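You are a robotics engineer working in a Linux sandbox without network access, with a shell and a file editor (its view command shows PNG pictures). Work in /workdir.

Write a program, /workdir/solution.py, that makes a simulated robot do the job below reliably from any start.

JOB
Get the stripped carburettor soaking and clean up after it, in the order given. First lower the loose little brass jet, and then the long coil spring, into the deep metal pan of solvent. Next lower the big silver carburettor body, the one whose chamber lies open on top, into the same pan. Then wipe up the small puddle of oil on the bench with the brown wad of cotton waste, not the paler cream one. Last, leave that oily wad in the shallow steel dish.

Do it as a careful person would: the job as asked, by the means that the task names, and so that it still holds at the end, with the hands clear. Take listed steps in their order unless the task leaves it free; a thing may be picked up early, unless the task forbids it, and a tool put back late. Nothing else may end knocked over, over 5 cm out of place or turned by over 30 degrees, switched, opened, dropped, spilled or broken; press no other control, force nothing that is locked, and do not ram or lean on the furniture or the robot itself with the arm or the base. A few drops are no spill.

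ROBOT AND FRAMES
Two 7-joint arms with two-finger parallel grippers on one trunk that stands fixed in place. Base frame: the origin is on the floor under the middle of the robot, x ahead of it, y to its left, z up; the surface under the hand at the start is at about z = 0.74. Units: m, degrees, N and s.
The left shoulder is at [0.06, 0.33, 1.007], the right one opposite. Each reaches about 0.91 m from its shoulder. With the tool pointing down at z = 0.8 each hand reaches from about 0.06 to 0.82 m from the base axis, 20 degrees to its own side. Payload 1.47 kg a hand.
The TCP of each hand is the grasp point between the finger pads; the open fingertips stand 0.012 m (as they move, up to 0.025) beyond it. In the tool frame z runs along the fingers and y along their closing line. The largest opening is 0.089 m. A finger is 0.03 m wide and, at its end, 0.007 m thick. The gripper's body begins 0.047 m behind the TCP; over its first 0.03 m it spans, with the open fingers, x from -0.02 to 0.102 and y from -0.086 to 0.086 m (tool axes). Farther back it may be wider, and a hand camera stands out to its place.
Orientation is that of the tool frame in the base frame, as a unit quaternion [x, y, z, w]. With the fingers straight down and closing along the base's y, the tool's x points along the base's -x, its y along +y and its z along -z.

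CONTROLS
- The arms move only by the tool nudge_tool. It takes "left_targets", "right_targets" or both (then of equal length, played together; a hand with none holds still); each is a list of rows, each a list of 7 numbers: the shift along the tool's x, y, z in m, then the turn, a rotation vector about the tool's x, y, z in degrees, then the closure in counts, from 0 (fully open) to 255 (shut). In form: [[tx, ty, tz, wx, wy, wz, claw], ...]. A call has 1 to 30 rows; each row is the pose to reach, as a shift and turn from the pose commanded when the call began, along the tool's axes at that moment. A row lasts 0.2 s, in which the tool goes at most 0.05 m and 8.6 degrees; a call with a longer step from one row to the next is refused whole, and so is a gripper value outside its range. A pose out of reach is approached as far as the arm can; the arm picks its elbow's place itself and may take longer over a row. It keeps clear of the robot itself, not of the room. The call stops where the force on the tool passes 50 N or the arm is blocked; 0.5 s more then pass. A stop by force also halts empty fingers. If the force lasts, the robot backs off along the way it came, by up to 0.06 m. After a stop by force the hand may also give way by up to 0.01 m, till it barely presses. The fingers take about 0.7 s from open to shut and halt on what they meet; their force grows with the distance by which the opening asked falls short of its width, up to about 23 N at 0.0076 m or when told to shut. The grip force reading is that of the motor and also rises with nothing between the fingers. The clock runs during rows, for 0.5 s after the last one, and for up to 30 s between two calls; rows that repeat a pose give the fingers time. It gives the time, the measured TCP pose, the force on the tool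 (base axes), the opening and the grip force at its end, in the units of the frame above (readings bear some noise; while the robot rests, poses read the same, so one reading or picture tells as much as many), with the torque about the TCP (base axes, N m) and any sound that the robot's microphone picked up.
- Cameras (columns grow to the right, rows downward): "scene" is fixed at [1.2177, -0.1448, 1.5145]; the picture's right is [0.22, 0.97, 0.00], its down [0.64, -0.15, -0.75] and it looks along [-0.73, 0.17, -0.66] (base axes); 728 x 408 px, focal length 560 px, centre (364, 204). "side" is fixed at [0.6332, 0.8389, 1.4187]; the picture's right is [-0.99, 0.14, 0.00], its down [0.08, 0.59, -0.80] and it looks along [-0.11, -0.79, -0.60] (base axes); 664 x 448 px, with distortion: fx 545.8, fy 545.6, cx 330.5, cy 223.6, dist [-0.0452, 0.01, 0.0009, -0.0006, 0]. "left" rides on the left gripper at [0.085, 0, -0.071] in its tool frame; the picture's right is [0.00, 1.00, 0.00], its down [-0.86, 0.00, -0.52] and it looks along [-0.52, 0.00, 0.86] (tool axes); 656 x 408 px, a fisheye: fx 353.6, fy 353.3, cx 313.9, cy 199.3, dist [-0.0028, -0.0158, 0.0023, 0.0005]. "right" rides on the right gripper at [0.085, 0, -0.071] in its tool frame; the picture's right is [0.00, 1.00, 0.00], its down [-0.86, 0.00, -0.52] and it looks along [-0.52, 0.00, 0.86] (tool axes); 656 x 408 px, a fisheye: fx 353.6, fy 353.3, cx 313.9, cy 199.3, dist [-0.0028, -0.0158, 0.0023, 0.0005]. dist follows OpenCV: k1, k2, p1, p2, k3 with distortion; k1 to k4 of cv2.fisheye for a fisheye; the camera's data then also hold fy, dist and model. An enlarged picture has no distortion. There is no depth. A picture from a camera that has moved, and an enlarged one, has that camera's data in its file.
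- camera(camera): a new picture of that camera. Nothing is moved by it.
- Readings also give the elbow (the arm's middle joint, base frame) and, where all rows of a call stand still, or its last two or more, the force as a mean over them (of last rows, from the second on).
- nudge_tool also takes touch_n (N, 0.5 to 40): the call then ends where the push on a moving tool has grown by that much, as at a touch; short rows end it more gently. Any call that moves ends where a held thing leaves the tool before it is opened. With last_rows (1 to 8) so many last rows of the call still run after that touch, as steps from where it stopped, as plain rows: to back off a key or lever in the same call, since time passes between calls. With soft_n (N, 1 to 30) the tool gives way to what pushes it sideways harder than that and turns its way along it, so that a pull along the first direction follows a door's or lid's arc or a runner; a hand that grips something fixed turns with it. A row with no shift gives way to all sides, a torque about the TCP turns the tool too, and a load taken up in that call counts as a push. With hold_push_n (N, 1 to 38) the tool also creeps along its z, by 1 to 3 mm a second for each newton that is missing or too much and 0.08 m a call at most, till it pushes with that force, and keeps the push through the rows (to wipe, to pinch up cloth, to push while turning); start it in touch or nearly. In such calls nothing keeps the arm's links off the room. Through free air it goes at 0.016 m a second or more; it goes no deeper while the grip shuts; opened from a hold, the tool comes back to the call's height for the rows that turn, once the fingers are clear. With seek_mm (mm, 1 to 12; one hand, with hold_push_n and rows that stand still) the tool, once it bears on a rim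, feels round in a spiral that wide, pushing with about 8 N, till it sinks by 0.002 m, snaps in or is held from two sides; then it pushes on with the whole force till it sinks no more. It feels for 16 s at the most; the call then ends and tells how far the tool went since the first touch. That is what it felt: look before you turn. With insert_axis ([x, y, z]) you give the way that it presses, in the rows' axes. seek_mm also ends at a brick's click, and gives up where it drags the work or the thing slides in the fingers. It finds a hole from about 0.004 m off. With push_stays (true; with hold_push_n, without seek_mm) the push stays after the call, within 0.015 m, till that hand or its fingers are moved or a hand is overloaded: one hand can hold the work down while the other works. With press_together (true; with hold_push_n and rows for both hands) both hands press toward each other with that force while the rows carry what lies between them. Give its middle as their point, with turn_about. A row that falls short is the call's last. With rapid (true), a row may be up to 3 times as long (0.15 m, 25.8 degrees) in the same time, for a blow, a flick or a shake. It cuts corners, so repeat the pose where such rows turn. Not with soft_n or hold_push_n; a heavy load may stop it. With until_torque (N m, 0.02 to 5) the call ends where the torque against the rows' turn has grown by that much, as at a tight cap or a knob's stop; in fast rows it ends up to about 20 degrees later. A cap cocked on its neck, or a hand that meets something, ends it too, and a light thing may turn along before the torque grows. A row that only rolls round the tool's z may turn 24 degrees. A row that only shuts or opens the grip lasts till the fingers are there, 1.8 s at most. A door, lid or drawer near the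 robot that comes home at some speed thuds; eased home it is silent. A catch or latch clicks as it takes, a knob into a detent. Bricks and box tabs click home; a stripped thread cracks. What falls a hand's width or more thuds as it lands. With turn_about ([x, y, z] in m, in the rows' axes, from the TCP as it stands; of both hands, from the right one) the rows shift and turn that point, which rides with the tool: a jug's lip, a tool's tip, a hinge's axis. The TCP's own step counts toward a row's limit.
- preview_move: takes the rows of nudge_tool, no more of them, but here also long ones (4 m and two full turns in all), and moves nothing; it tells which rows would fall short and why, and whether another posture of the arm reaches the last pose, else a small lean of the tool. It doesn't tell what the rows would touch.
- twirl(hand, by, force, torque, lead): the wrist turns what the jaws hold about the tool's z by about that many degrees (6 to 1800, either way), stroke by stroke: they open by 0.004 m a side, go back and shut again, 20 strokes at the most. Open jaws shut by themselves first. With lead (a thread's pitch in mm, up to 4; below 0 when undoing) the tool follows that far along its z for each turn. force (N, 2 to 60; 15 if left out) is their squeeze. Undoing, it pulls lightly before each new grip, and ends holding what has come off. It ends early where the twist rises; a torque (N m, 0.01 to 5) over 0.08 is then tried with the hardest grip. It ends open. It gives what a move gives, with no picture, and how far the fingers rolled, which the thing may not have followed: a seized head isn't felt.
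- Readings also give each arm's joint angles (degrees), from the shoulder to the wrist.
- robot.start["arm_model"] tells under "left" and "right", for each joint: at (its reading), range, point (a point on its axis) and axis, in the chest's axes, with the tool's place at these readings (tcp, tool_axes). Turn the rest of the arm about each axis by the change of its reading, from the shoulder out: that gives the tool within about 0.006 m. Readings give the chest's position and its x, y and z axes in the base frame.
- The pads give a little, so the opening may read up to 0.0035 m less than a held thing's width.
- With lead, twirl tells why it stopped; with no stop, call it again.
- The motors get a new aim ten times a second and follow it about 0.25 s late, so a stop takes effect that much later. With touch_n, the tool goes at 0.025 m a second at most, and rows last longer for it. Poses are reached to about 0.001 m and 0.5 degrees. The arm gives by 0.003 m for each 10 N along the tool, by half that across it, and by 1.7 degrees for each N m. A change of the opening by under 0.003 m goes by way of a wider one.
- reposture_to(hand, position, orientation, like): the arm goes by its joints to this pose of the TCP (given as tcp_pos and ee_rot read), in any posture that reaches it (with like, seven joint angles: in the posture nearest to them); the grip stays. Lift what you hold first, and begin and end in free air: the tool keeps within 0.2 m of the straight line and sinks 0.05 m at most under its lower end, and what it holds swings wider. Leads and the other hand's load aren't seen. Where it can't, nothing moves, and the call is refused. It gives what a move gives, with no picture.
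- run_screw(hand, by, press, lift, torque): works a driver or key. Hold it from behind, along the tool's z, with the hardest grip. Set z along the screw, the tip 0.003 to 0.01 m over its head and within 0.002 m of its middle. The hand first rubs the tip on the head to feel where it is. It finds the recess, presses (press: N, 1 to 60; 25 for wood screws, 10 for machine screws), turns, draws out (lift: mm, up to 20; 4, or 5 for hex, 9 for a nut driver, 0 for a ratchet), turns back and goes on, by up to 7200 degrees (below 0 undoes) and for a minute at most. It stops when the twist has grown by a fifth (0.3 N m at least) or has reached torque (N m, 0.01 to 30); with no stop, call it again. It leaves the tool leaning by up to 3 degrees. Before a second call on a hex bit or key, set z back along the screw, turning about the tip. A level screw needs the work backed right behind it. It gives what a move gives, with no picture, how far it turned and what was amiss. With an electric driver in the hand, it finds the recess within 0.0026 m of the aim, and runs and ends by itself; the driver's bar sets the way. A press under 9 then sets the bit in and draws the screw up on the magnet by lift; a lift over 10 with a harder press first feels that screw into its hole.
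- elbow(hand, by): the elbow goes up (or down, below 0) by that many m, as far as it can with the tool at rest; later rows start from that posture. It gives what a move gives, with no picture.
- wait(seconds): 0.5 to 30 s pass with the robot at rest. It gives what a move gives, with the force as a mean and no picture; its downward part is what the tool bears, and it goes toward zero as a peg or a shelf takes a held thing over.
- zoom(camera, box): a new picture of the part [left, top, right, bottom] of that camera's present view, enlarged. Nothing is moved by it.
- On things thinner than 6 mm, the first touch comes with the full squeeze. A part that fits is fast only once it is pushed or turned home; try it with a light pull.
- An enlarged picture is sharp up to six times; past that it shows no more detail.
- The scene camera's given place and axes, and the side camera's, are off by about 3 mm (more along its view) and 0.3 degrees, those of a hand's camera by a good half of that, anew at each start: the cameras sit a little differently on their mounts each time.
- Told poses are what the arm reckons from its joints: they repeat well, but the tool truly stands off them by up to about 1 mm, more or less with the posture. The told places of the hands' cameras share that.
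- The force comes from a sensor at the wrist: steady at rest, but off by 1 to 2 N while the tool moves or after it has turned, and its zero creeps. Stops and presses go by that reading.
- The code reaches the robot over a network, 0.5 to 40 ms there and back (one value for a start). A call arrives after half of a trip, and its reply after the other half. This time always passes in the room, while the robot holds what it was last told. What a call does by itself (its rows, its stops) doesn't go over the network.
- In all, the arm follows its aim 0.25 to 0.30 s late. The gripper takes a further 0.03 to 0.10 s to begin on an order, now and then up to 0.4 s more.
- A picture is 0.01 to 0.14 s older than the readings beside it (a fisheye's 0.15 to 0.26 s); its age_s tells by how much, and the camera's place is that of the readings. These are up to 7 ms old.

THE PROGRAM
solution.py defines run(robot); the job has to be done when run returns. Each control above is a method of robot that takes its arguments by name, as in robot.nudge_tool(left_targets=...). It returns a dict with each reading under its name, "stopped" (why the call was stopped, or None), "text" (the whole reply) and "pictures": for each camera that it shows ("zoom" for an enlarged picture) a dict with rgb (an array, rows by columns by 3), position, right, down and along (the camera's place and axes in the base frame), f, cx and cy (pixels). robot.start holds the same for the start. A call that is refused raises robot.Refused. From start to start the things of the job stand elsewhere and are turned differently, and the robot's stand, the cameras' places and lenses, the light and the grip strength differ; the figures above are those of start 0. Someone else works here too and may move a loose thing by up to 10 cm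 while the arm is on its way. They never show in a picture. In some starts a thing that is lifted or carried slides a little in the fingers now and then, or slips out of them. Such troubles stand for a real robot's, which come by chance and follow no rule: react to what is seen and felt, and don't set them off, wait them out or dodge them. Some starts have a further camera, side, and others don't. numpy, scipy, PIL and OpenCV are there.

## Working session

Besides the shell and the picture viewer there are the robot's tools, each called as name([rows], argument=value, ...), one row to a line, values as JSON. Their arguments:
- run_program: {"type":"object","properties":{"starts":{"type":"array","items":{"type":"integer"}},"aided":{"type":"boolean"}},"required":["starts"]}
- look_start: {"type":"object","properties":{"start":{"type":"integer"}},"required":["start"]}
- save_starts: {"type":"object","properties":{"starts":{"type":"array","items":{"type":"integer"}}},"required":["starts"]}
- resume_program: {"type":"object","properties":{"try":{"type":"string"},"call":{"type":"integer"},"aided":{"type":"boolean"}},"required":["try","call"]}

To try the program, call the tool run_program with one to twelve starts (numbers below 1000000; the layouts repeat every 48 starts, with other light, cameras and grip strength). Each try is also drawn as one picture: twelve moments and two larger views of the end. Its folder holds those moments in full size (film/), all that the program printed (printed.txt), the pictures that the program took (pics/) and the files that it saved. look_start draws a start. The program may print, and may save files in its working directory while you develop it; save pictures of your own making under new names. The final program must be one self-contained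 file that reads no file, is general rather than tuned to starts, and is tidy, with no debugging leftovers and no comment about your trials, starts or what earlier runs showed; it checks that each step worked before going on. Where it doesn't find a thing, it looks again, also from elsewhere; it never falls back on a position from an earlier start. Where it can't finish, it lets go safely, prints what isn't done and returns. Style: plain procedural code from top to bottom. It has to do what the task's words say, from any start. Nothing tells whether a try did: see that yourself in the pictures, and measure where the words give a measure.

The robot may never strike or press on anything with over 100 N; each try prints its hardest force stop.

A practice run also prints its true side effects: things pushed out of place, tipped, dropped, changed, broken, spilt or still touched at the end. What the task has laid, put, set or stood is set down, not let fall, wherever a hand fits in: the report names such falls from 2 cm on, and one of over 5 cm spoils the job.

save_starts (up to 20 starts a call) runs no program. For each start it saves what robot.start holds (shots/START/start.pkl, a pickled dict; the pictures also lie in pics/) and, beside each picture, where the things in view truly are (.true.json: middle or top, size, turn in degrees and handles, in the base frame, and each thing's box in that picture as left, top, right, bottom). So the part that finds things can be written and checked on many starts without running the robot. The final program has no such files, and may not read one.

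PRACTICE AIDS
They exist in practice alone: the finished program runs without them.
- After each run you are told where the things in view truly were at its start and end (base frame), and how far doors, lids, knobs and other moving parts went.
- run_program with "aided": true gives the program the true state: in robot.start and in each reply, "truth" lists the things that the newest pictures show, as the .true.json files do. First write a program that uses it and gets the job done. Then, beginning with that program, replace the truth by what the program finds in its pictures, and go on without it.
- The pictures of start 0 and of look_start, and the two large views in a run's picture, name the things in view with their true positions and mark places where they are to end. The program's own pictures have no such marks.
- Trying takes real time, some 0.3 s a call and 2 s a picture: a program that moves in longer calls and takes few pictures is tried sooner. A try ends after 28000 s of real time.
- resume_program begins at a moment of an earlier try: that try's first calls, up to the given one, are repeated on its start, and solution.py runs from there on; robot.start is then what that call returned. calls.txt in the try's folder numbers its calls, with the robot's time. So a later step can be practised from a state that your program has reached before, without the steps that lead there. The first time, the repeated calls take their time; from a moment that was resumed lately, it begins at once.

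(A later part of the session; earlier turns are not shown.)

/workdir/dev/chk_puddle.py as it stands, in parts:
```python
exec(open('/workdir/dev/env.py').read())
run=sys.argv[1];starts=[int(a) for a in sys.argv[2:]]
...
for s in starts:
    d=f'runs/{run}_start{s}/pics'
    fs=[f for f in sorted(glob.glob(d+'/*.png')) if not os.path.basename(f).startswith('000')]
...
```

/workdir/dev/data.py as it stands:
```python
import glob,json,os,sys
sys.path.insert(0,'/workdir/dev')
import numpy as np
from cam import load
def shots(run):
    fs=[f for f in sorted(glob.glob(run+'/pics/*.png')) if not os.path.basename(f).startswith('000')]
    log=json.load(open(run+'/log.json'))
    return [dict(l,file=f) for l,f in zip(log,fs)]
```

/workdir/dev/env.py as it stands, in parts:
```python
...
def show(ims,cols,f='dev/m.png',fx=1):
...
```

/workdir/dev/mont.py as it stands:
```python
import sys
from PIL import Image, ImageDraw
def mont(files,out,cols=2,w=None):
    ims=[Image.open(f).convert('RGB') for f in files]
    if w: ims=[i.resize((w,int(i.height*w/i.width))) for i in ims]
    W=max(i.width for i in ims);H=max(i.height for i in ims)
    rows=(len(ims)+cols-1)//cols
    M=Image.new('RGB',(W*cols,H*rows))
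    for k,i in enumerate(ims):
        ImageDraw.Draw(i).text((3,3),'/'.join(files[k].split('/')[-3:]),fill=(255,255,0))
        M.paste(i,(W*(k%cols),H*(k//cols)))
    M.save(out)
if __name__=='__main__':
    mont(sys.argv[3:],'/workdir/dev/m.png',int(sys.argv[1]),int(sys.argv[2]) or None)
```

View /workdir/dev/m.png

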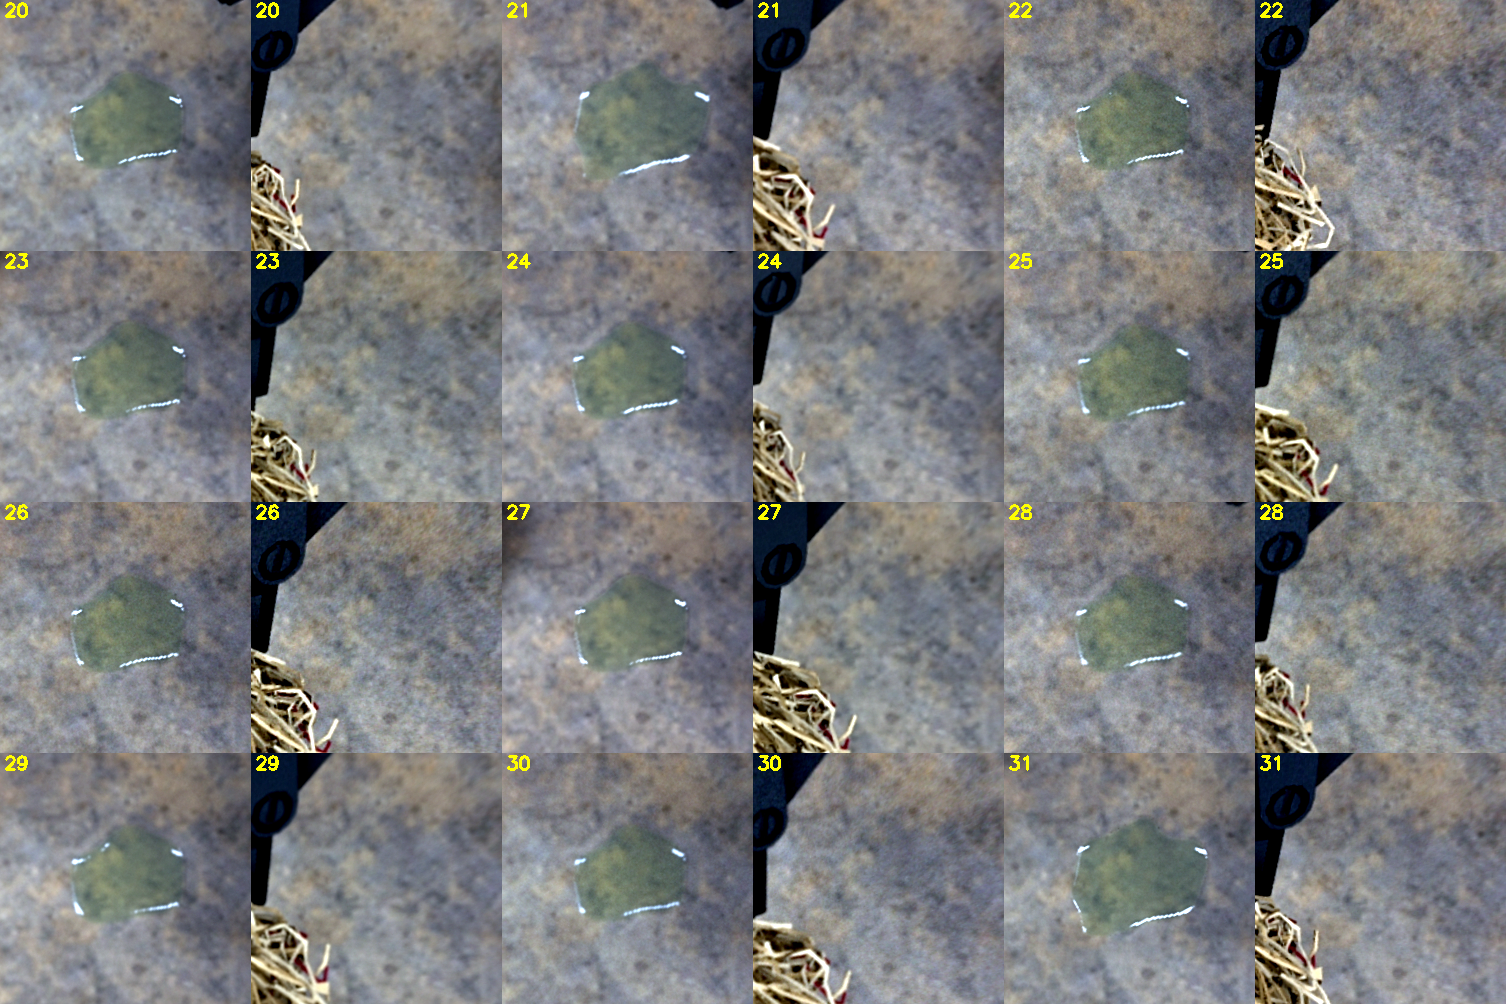

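```bash
cd /workdir && python3 dev/mont.py 6 300 $(ls runs/041_start28/pics/*_left.png | grep -v 000_)
```

```text
(no output)
```

View /workdir/dev/m.png

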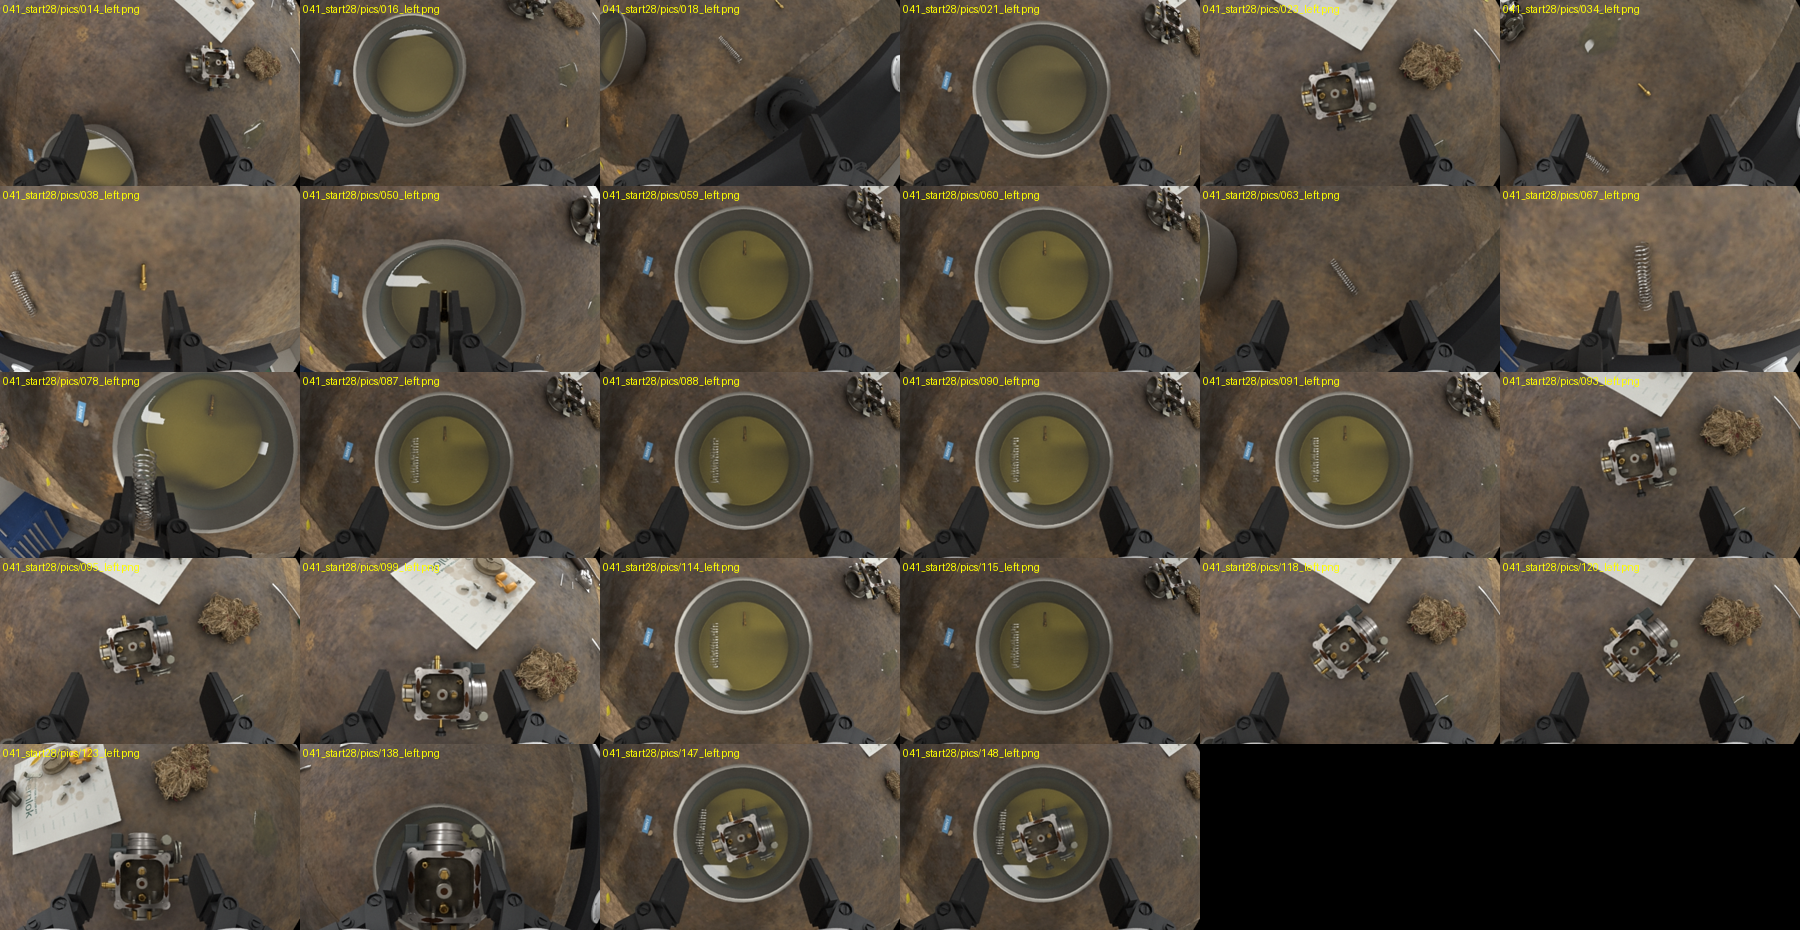

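```bash
cd /workdir && cat > dev/chk_pan.py <<'EOF'
exec(open('/workdir/dev/env.py').read())
run=sys.argv[1];starts=[int(a) for a in sys.argv[2:]]
ims=[]
for s in starts:
    d=f'runs/{run}_start{s}/pics'
    fs=[f for f in sorted(glob.glob(d+'/*_left.png'))]
    a=np.array(Image.open(fs[-1]).convert('RGB'))[40:360,154:474].astype('f4')
    a=np.clip(a*1.4,0,255).astype('u1')
    a=cv2.resize(a,None,fx=1.4,fy=1.4,interpolation=cv2.INTER_CUBIC)
    cv2.putText(a,str(s),(4,20),cv2.FONT_HERSHEY_SIMPLEX,0.7,(255,255,0),2)
    ims.append(a)
show(ims,4)
EOF
python3 dev/chk_pan.py 041 20 21 22 23 24 25 26 27 28 29 30 31
```

```text
(no output)
```

View /workdir/dev/m.png

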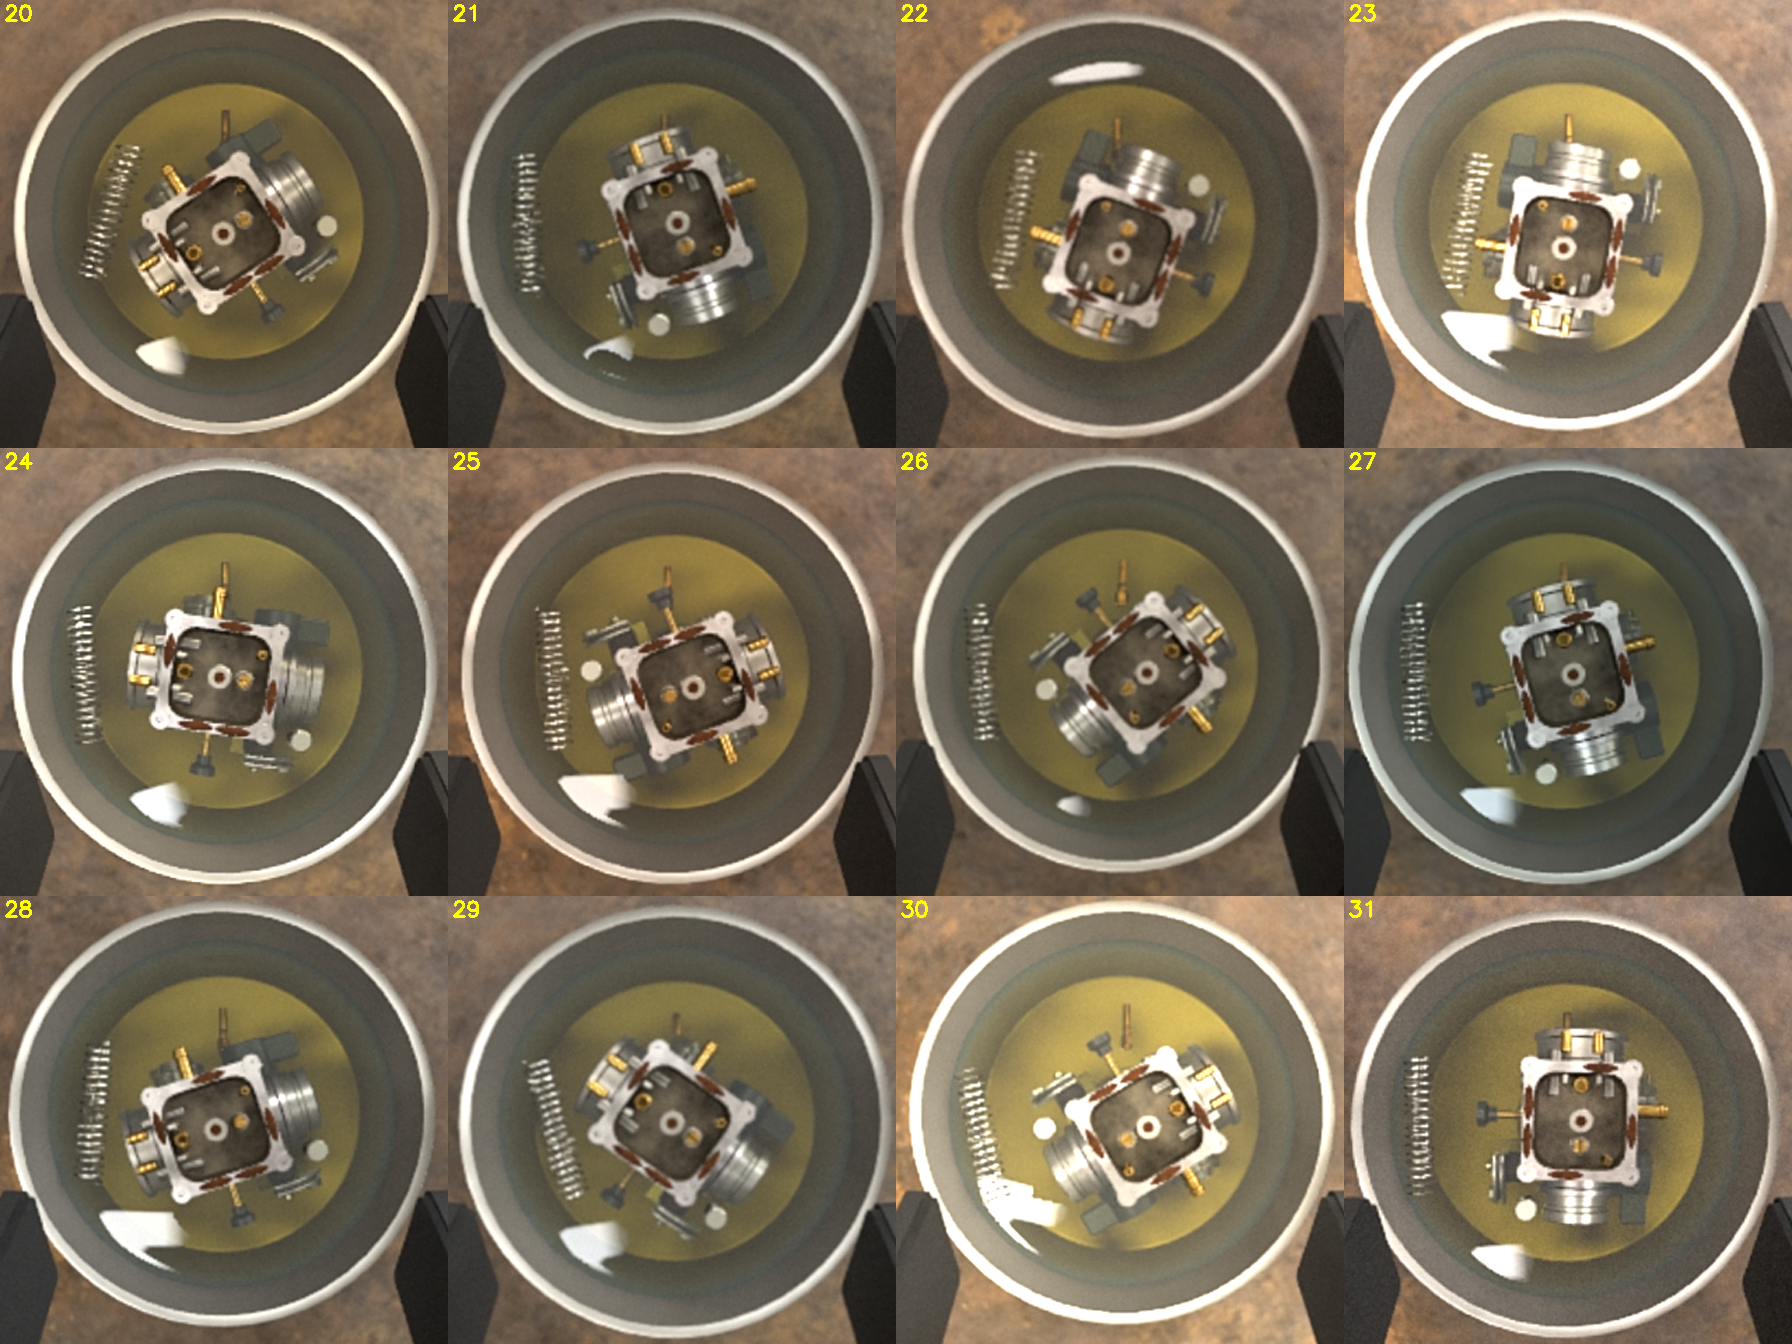

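```bash
cd /workdir && python3 dev/mont.py 7 260 $(ls runs/041_start26/pics/*_left.png | grep -v 000_) && cp dev/m.png dev/m26.png && python3 dev/mont.py 7 260 $(ls runs/041_start30/pics/*_left.png | grep -v 000_) && cp dev/m.png dev/m30.png; for s in 20 21 22 23 24 25 26 27 28 29 30 31; do echo -n "$s: "; ls runs/041_start$s/pics/*.png | xargs -n1 basename | grep -v 000_ | sed 's/_left.png/L/;s/_right.png/R/' | tr '\n' ' '; echo; done
```

```text
20: 007R 010R 014L 016L 018L 021L 023L 027R 030R 034L 038L 050L 059L 060L 063L 067L 072L 074L 078L 089L 097L 098L 100L 101L 104L 106L 109L 123L 132L 133L 137R 139R 141R 145R 181R 183R 193R 195R 
21: 007R 010R 014L 016L 018L 021L 023L 027R 030R 034L 038L 049L 058L 059L 062L 066L 077L 086L 087L 089L 090L 092L 094L 098L 114L 123L 124L 128R 130R 132R 135R 177R 179R 189R 191R 
22: 007R 010R 014L 016L 018L 021L 023L 027R 030R 034L 038L 050L 059L 060L 063L 067L 078L 080L 084L 095L 104L 105L 107L 108L 110L 112L 115L 129L 138L 139L 143R 145R 147R 151R 187R 189R 199R 201R 
23: 007R 010R 014L 016L 018L 021L 023L 027R 030R 034L 038L 050L 059L 060L 063L 067L 078L 087L 088L 090L 091L 093L 095L 099L 112L 121L 122L 126R 128R 130R 133R 170R 172R 182R 184R 
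24: 007R 010R 014L 016L 018L 021L 023L 027R 030R 034L 038L 050L 059L 060L 063L 067L 078L 087L 088L 090L 091L 093L 095L 099L 111L 121L 122L 125R 127R 129R 133R 170R 172R 182R 184R 
25: 007R 010R 014L 016L 018L 021L 023L 027R 030R 034L 038L 050L 059L 060L 063L 067L 078L 087L 088L 090L 091L 093L 095L 099L 114L 115L 117L 119L 123L 138L 147L 148L 152R 154R 156R 160R 196R 198R 208R 210R 
26: 007R 010R 014L 016L 018L 021L 023L 027R 030R 034L 038L 050L 052L 056L 068L 077L 078L 081L 085L 096L 104L 105L 107L 108L 111L 113L 116L 131L 132L 135L 137L 140L 155L 164L 165L 169R 171R 173R 176R 212R 214R 224R 226R 
27: 007R 010R 014L 016L 018L 021L 023L 027R 030R 034L 038L 050L 059L 060L 063L 067L 078L 087L 088L 090L 091L 093L 095L 099L 113L 123L 124L 127R 129R 131R 135R 176R 178R 188R 191R 
28: 007R 010R 014L 016L 018L 021L 023L 027R 030R 034L 038L 050L 059L 060L 063L 067L 078L 087L 088L 090L 091L 093L 095L 099L 114L 115L 118L 120L 123L 138L 147L 148L 152R 154R 156R 160R 196R 198R 208R 210R 
29: 007R 010R 014L 016L 018L 021L 023L 027R 030R 034L 038L 049L 058L 059L 062L 066L 077L 086L 087L 089L 090L 092L 094L 098L 113L 114L 117L 119L 122L 139L 148L 149L 153R 155R 157R 160R 197R 199R 209R 211R 
30: 007R 010R 014L 016L 018L 021L 023L 027R 030R 034L 038L 050L 059L 060L 064R 066R 070L 072L 075L 079R 081R 084R 088L 090L 092L 094L 097L 100L 111L 119L 120L 122L 123L 125L 127L 131L 145L 154L 155L 158R 160R 162R 166R 202R 204R 214R 216R 
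31: 007R 010R 014L 016L 018L 021L 023L 027R 030R 034L 038L 050L 059L 060L 063L 067L 078L 087L 088L 090L 091L 093L 095L 099L 113L 122L 123L 127R 129R 131R 135R 172R 174R 184R 186R 
```

View /workdir/dev/m26.png

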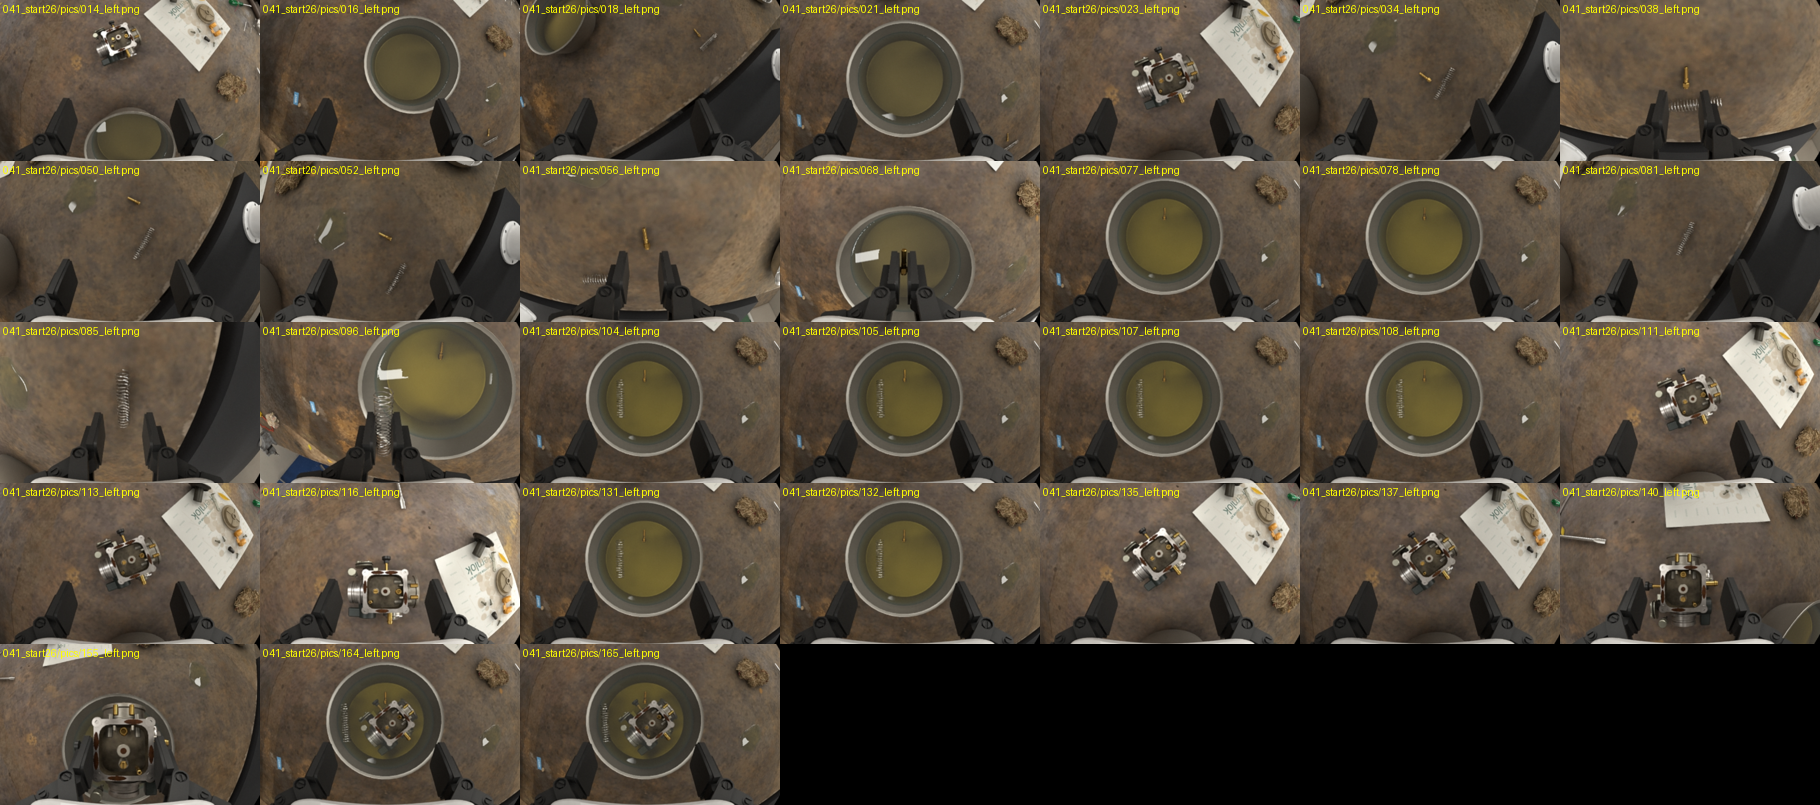

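View /workdir/dev/m30.png

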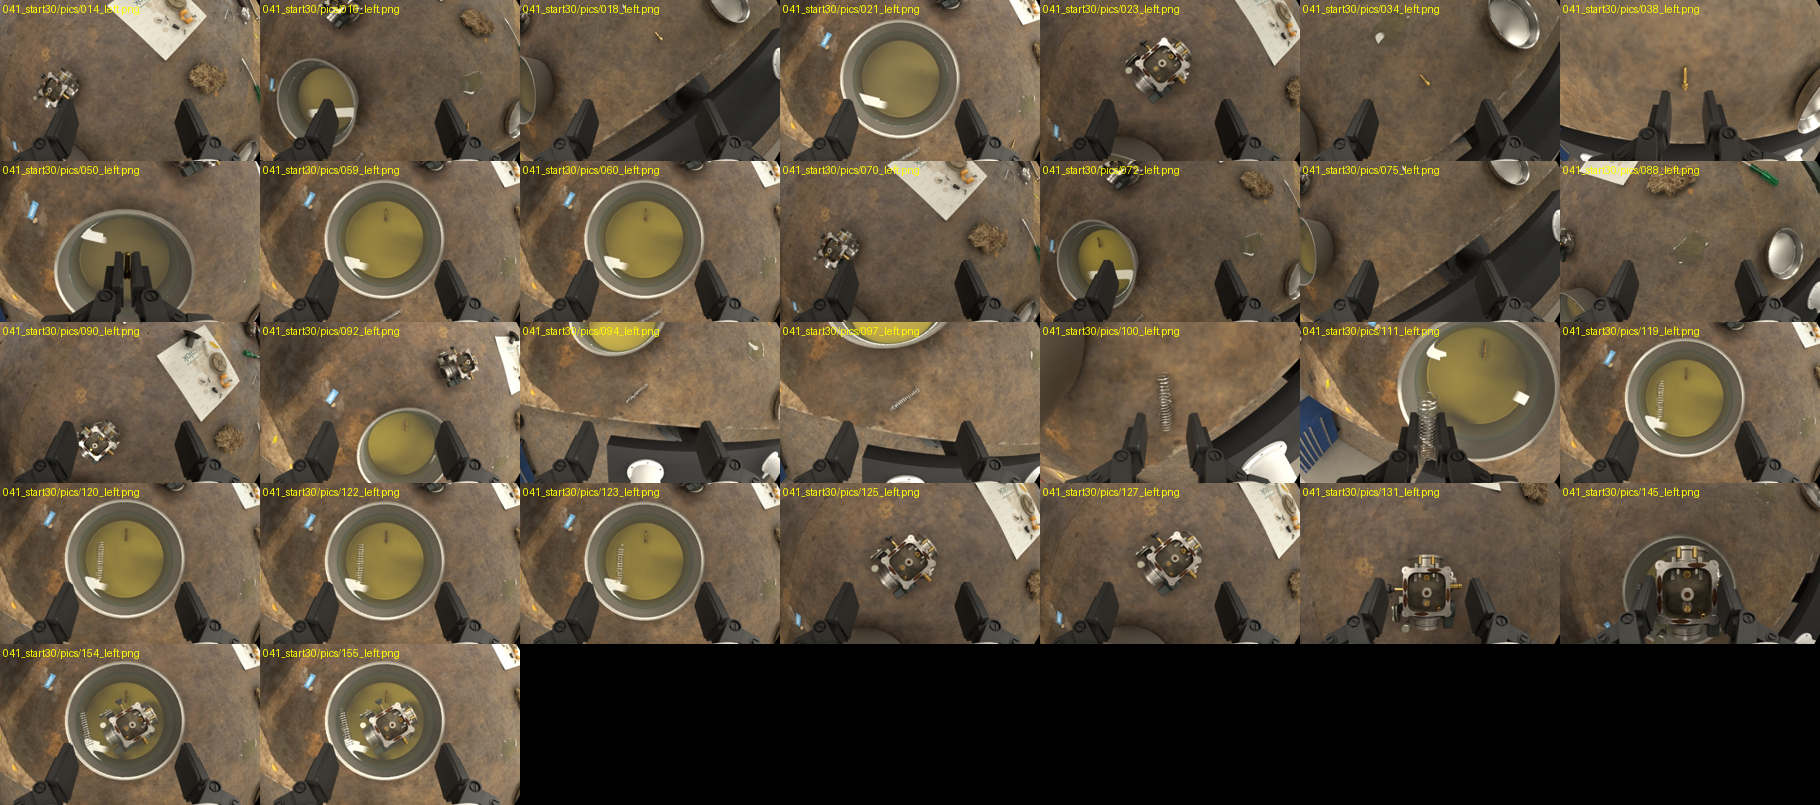

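```bash
cd /workdir && python3 dev/mont.py 6 300 runs/041_start20/pics/{063,067,072,074,078,089}_left.png runs/041_start22/pics/{063,067,078,080,084,095}_left.png runs/041_start25/pics/{095,099,117,123,138,147}_left.png runs/041_start29/pics/{094,098,117,122,139,148}_left.png; sed -n 52,66p runs/041_start20/calls.txt; echo; sed -n 52,70p runs/041_start22/calls.txt; echo; sed -n 28,44p runs/041_start26/calls.txt
```

```text
52 104.5 s camera
53 106.4 s nudge_tool
54 107.5 s nudge_tool
55 110.3 s nudge_tool
56 110.3 s camera
57 111.7 s nudge_tool
58 111.7 s camera
59 115.3 s nudge_tool
60 119.8 s nudge_tool
61 119.9 s camera
62 125.7 s nudge_tool
63 126.6 s nudge_tool
64 128.0 s nudge_tool
65 129.6 s nudge_tool
66 130.9 s nudge_tool

52 107.2 s camera
53 112.9 s nudge_tool
54 113.8 s nudge_tool
55 115.2 s nudge_tool
56 116.5 s nudge_tool
57 118.3 s nudge_tool
58 120.0 s nudge_tool
59 121.2 s nudge_tool
60 124.3 s nudge_tool
61 124.3 s camera
62 125.7 s nudge_tool
63 125.7 s camera
64 129.0 s nudge_tool
65 133.6 s nudge_tool
66 133.6 s camera
67 139.1 s nudge_tool
68 140.0 s nudge_tool
69 141.3 s nudge_tool
70 142.9 s nudge_tool

28 53.0 s nudge_tool
29 57.4 s nudge_tool
30 57.4 s camera
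31 63.2 s nudge_tool
32 64.2 s nudge_tool
33 65.6 s nudge_tool
34 67.0 s nudge_tool
35 68.8 s nudge_tool
36 70.6 s nudge_tool
37 71.8 s nudge_tool
38 74.3 s nudge_tool
39 74.4 s camera
40 75.8 s nudge_tool
41 75.9 s camera
42 79.2 s nudge_tool
43 83.6 s nudge_tool
44 83.7 s camera
```

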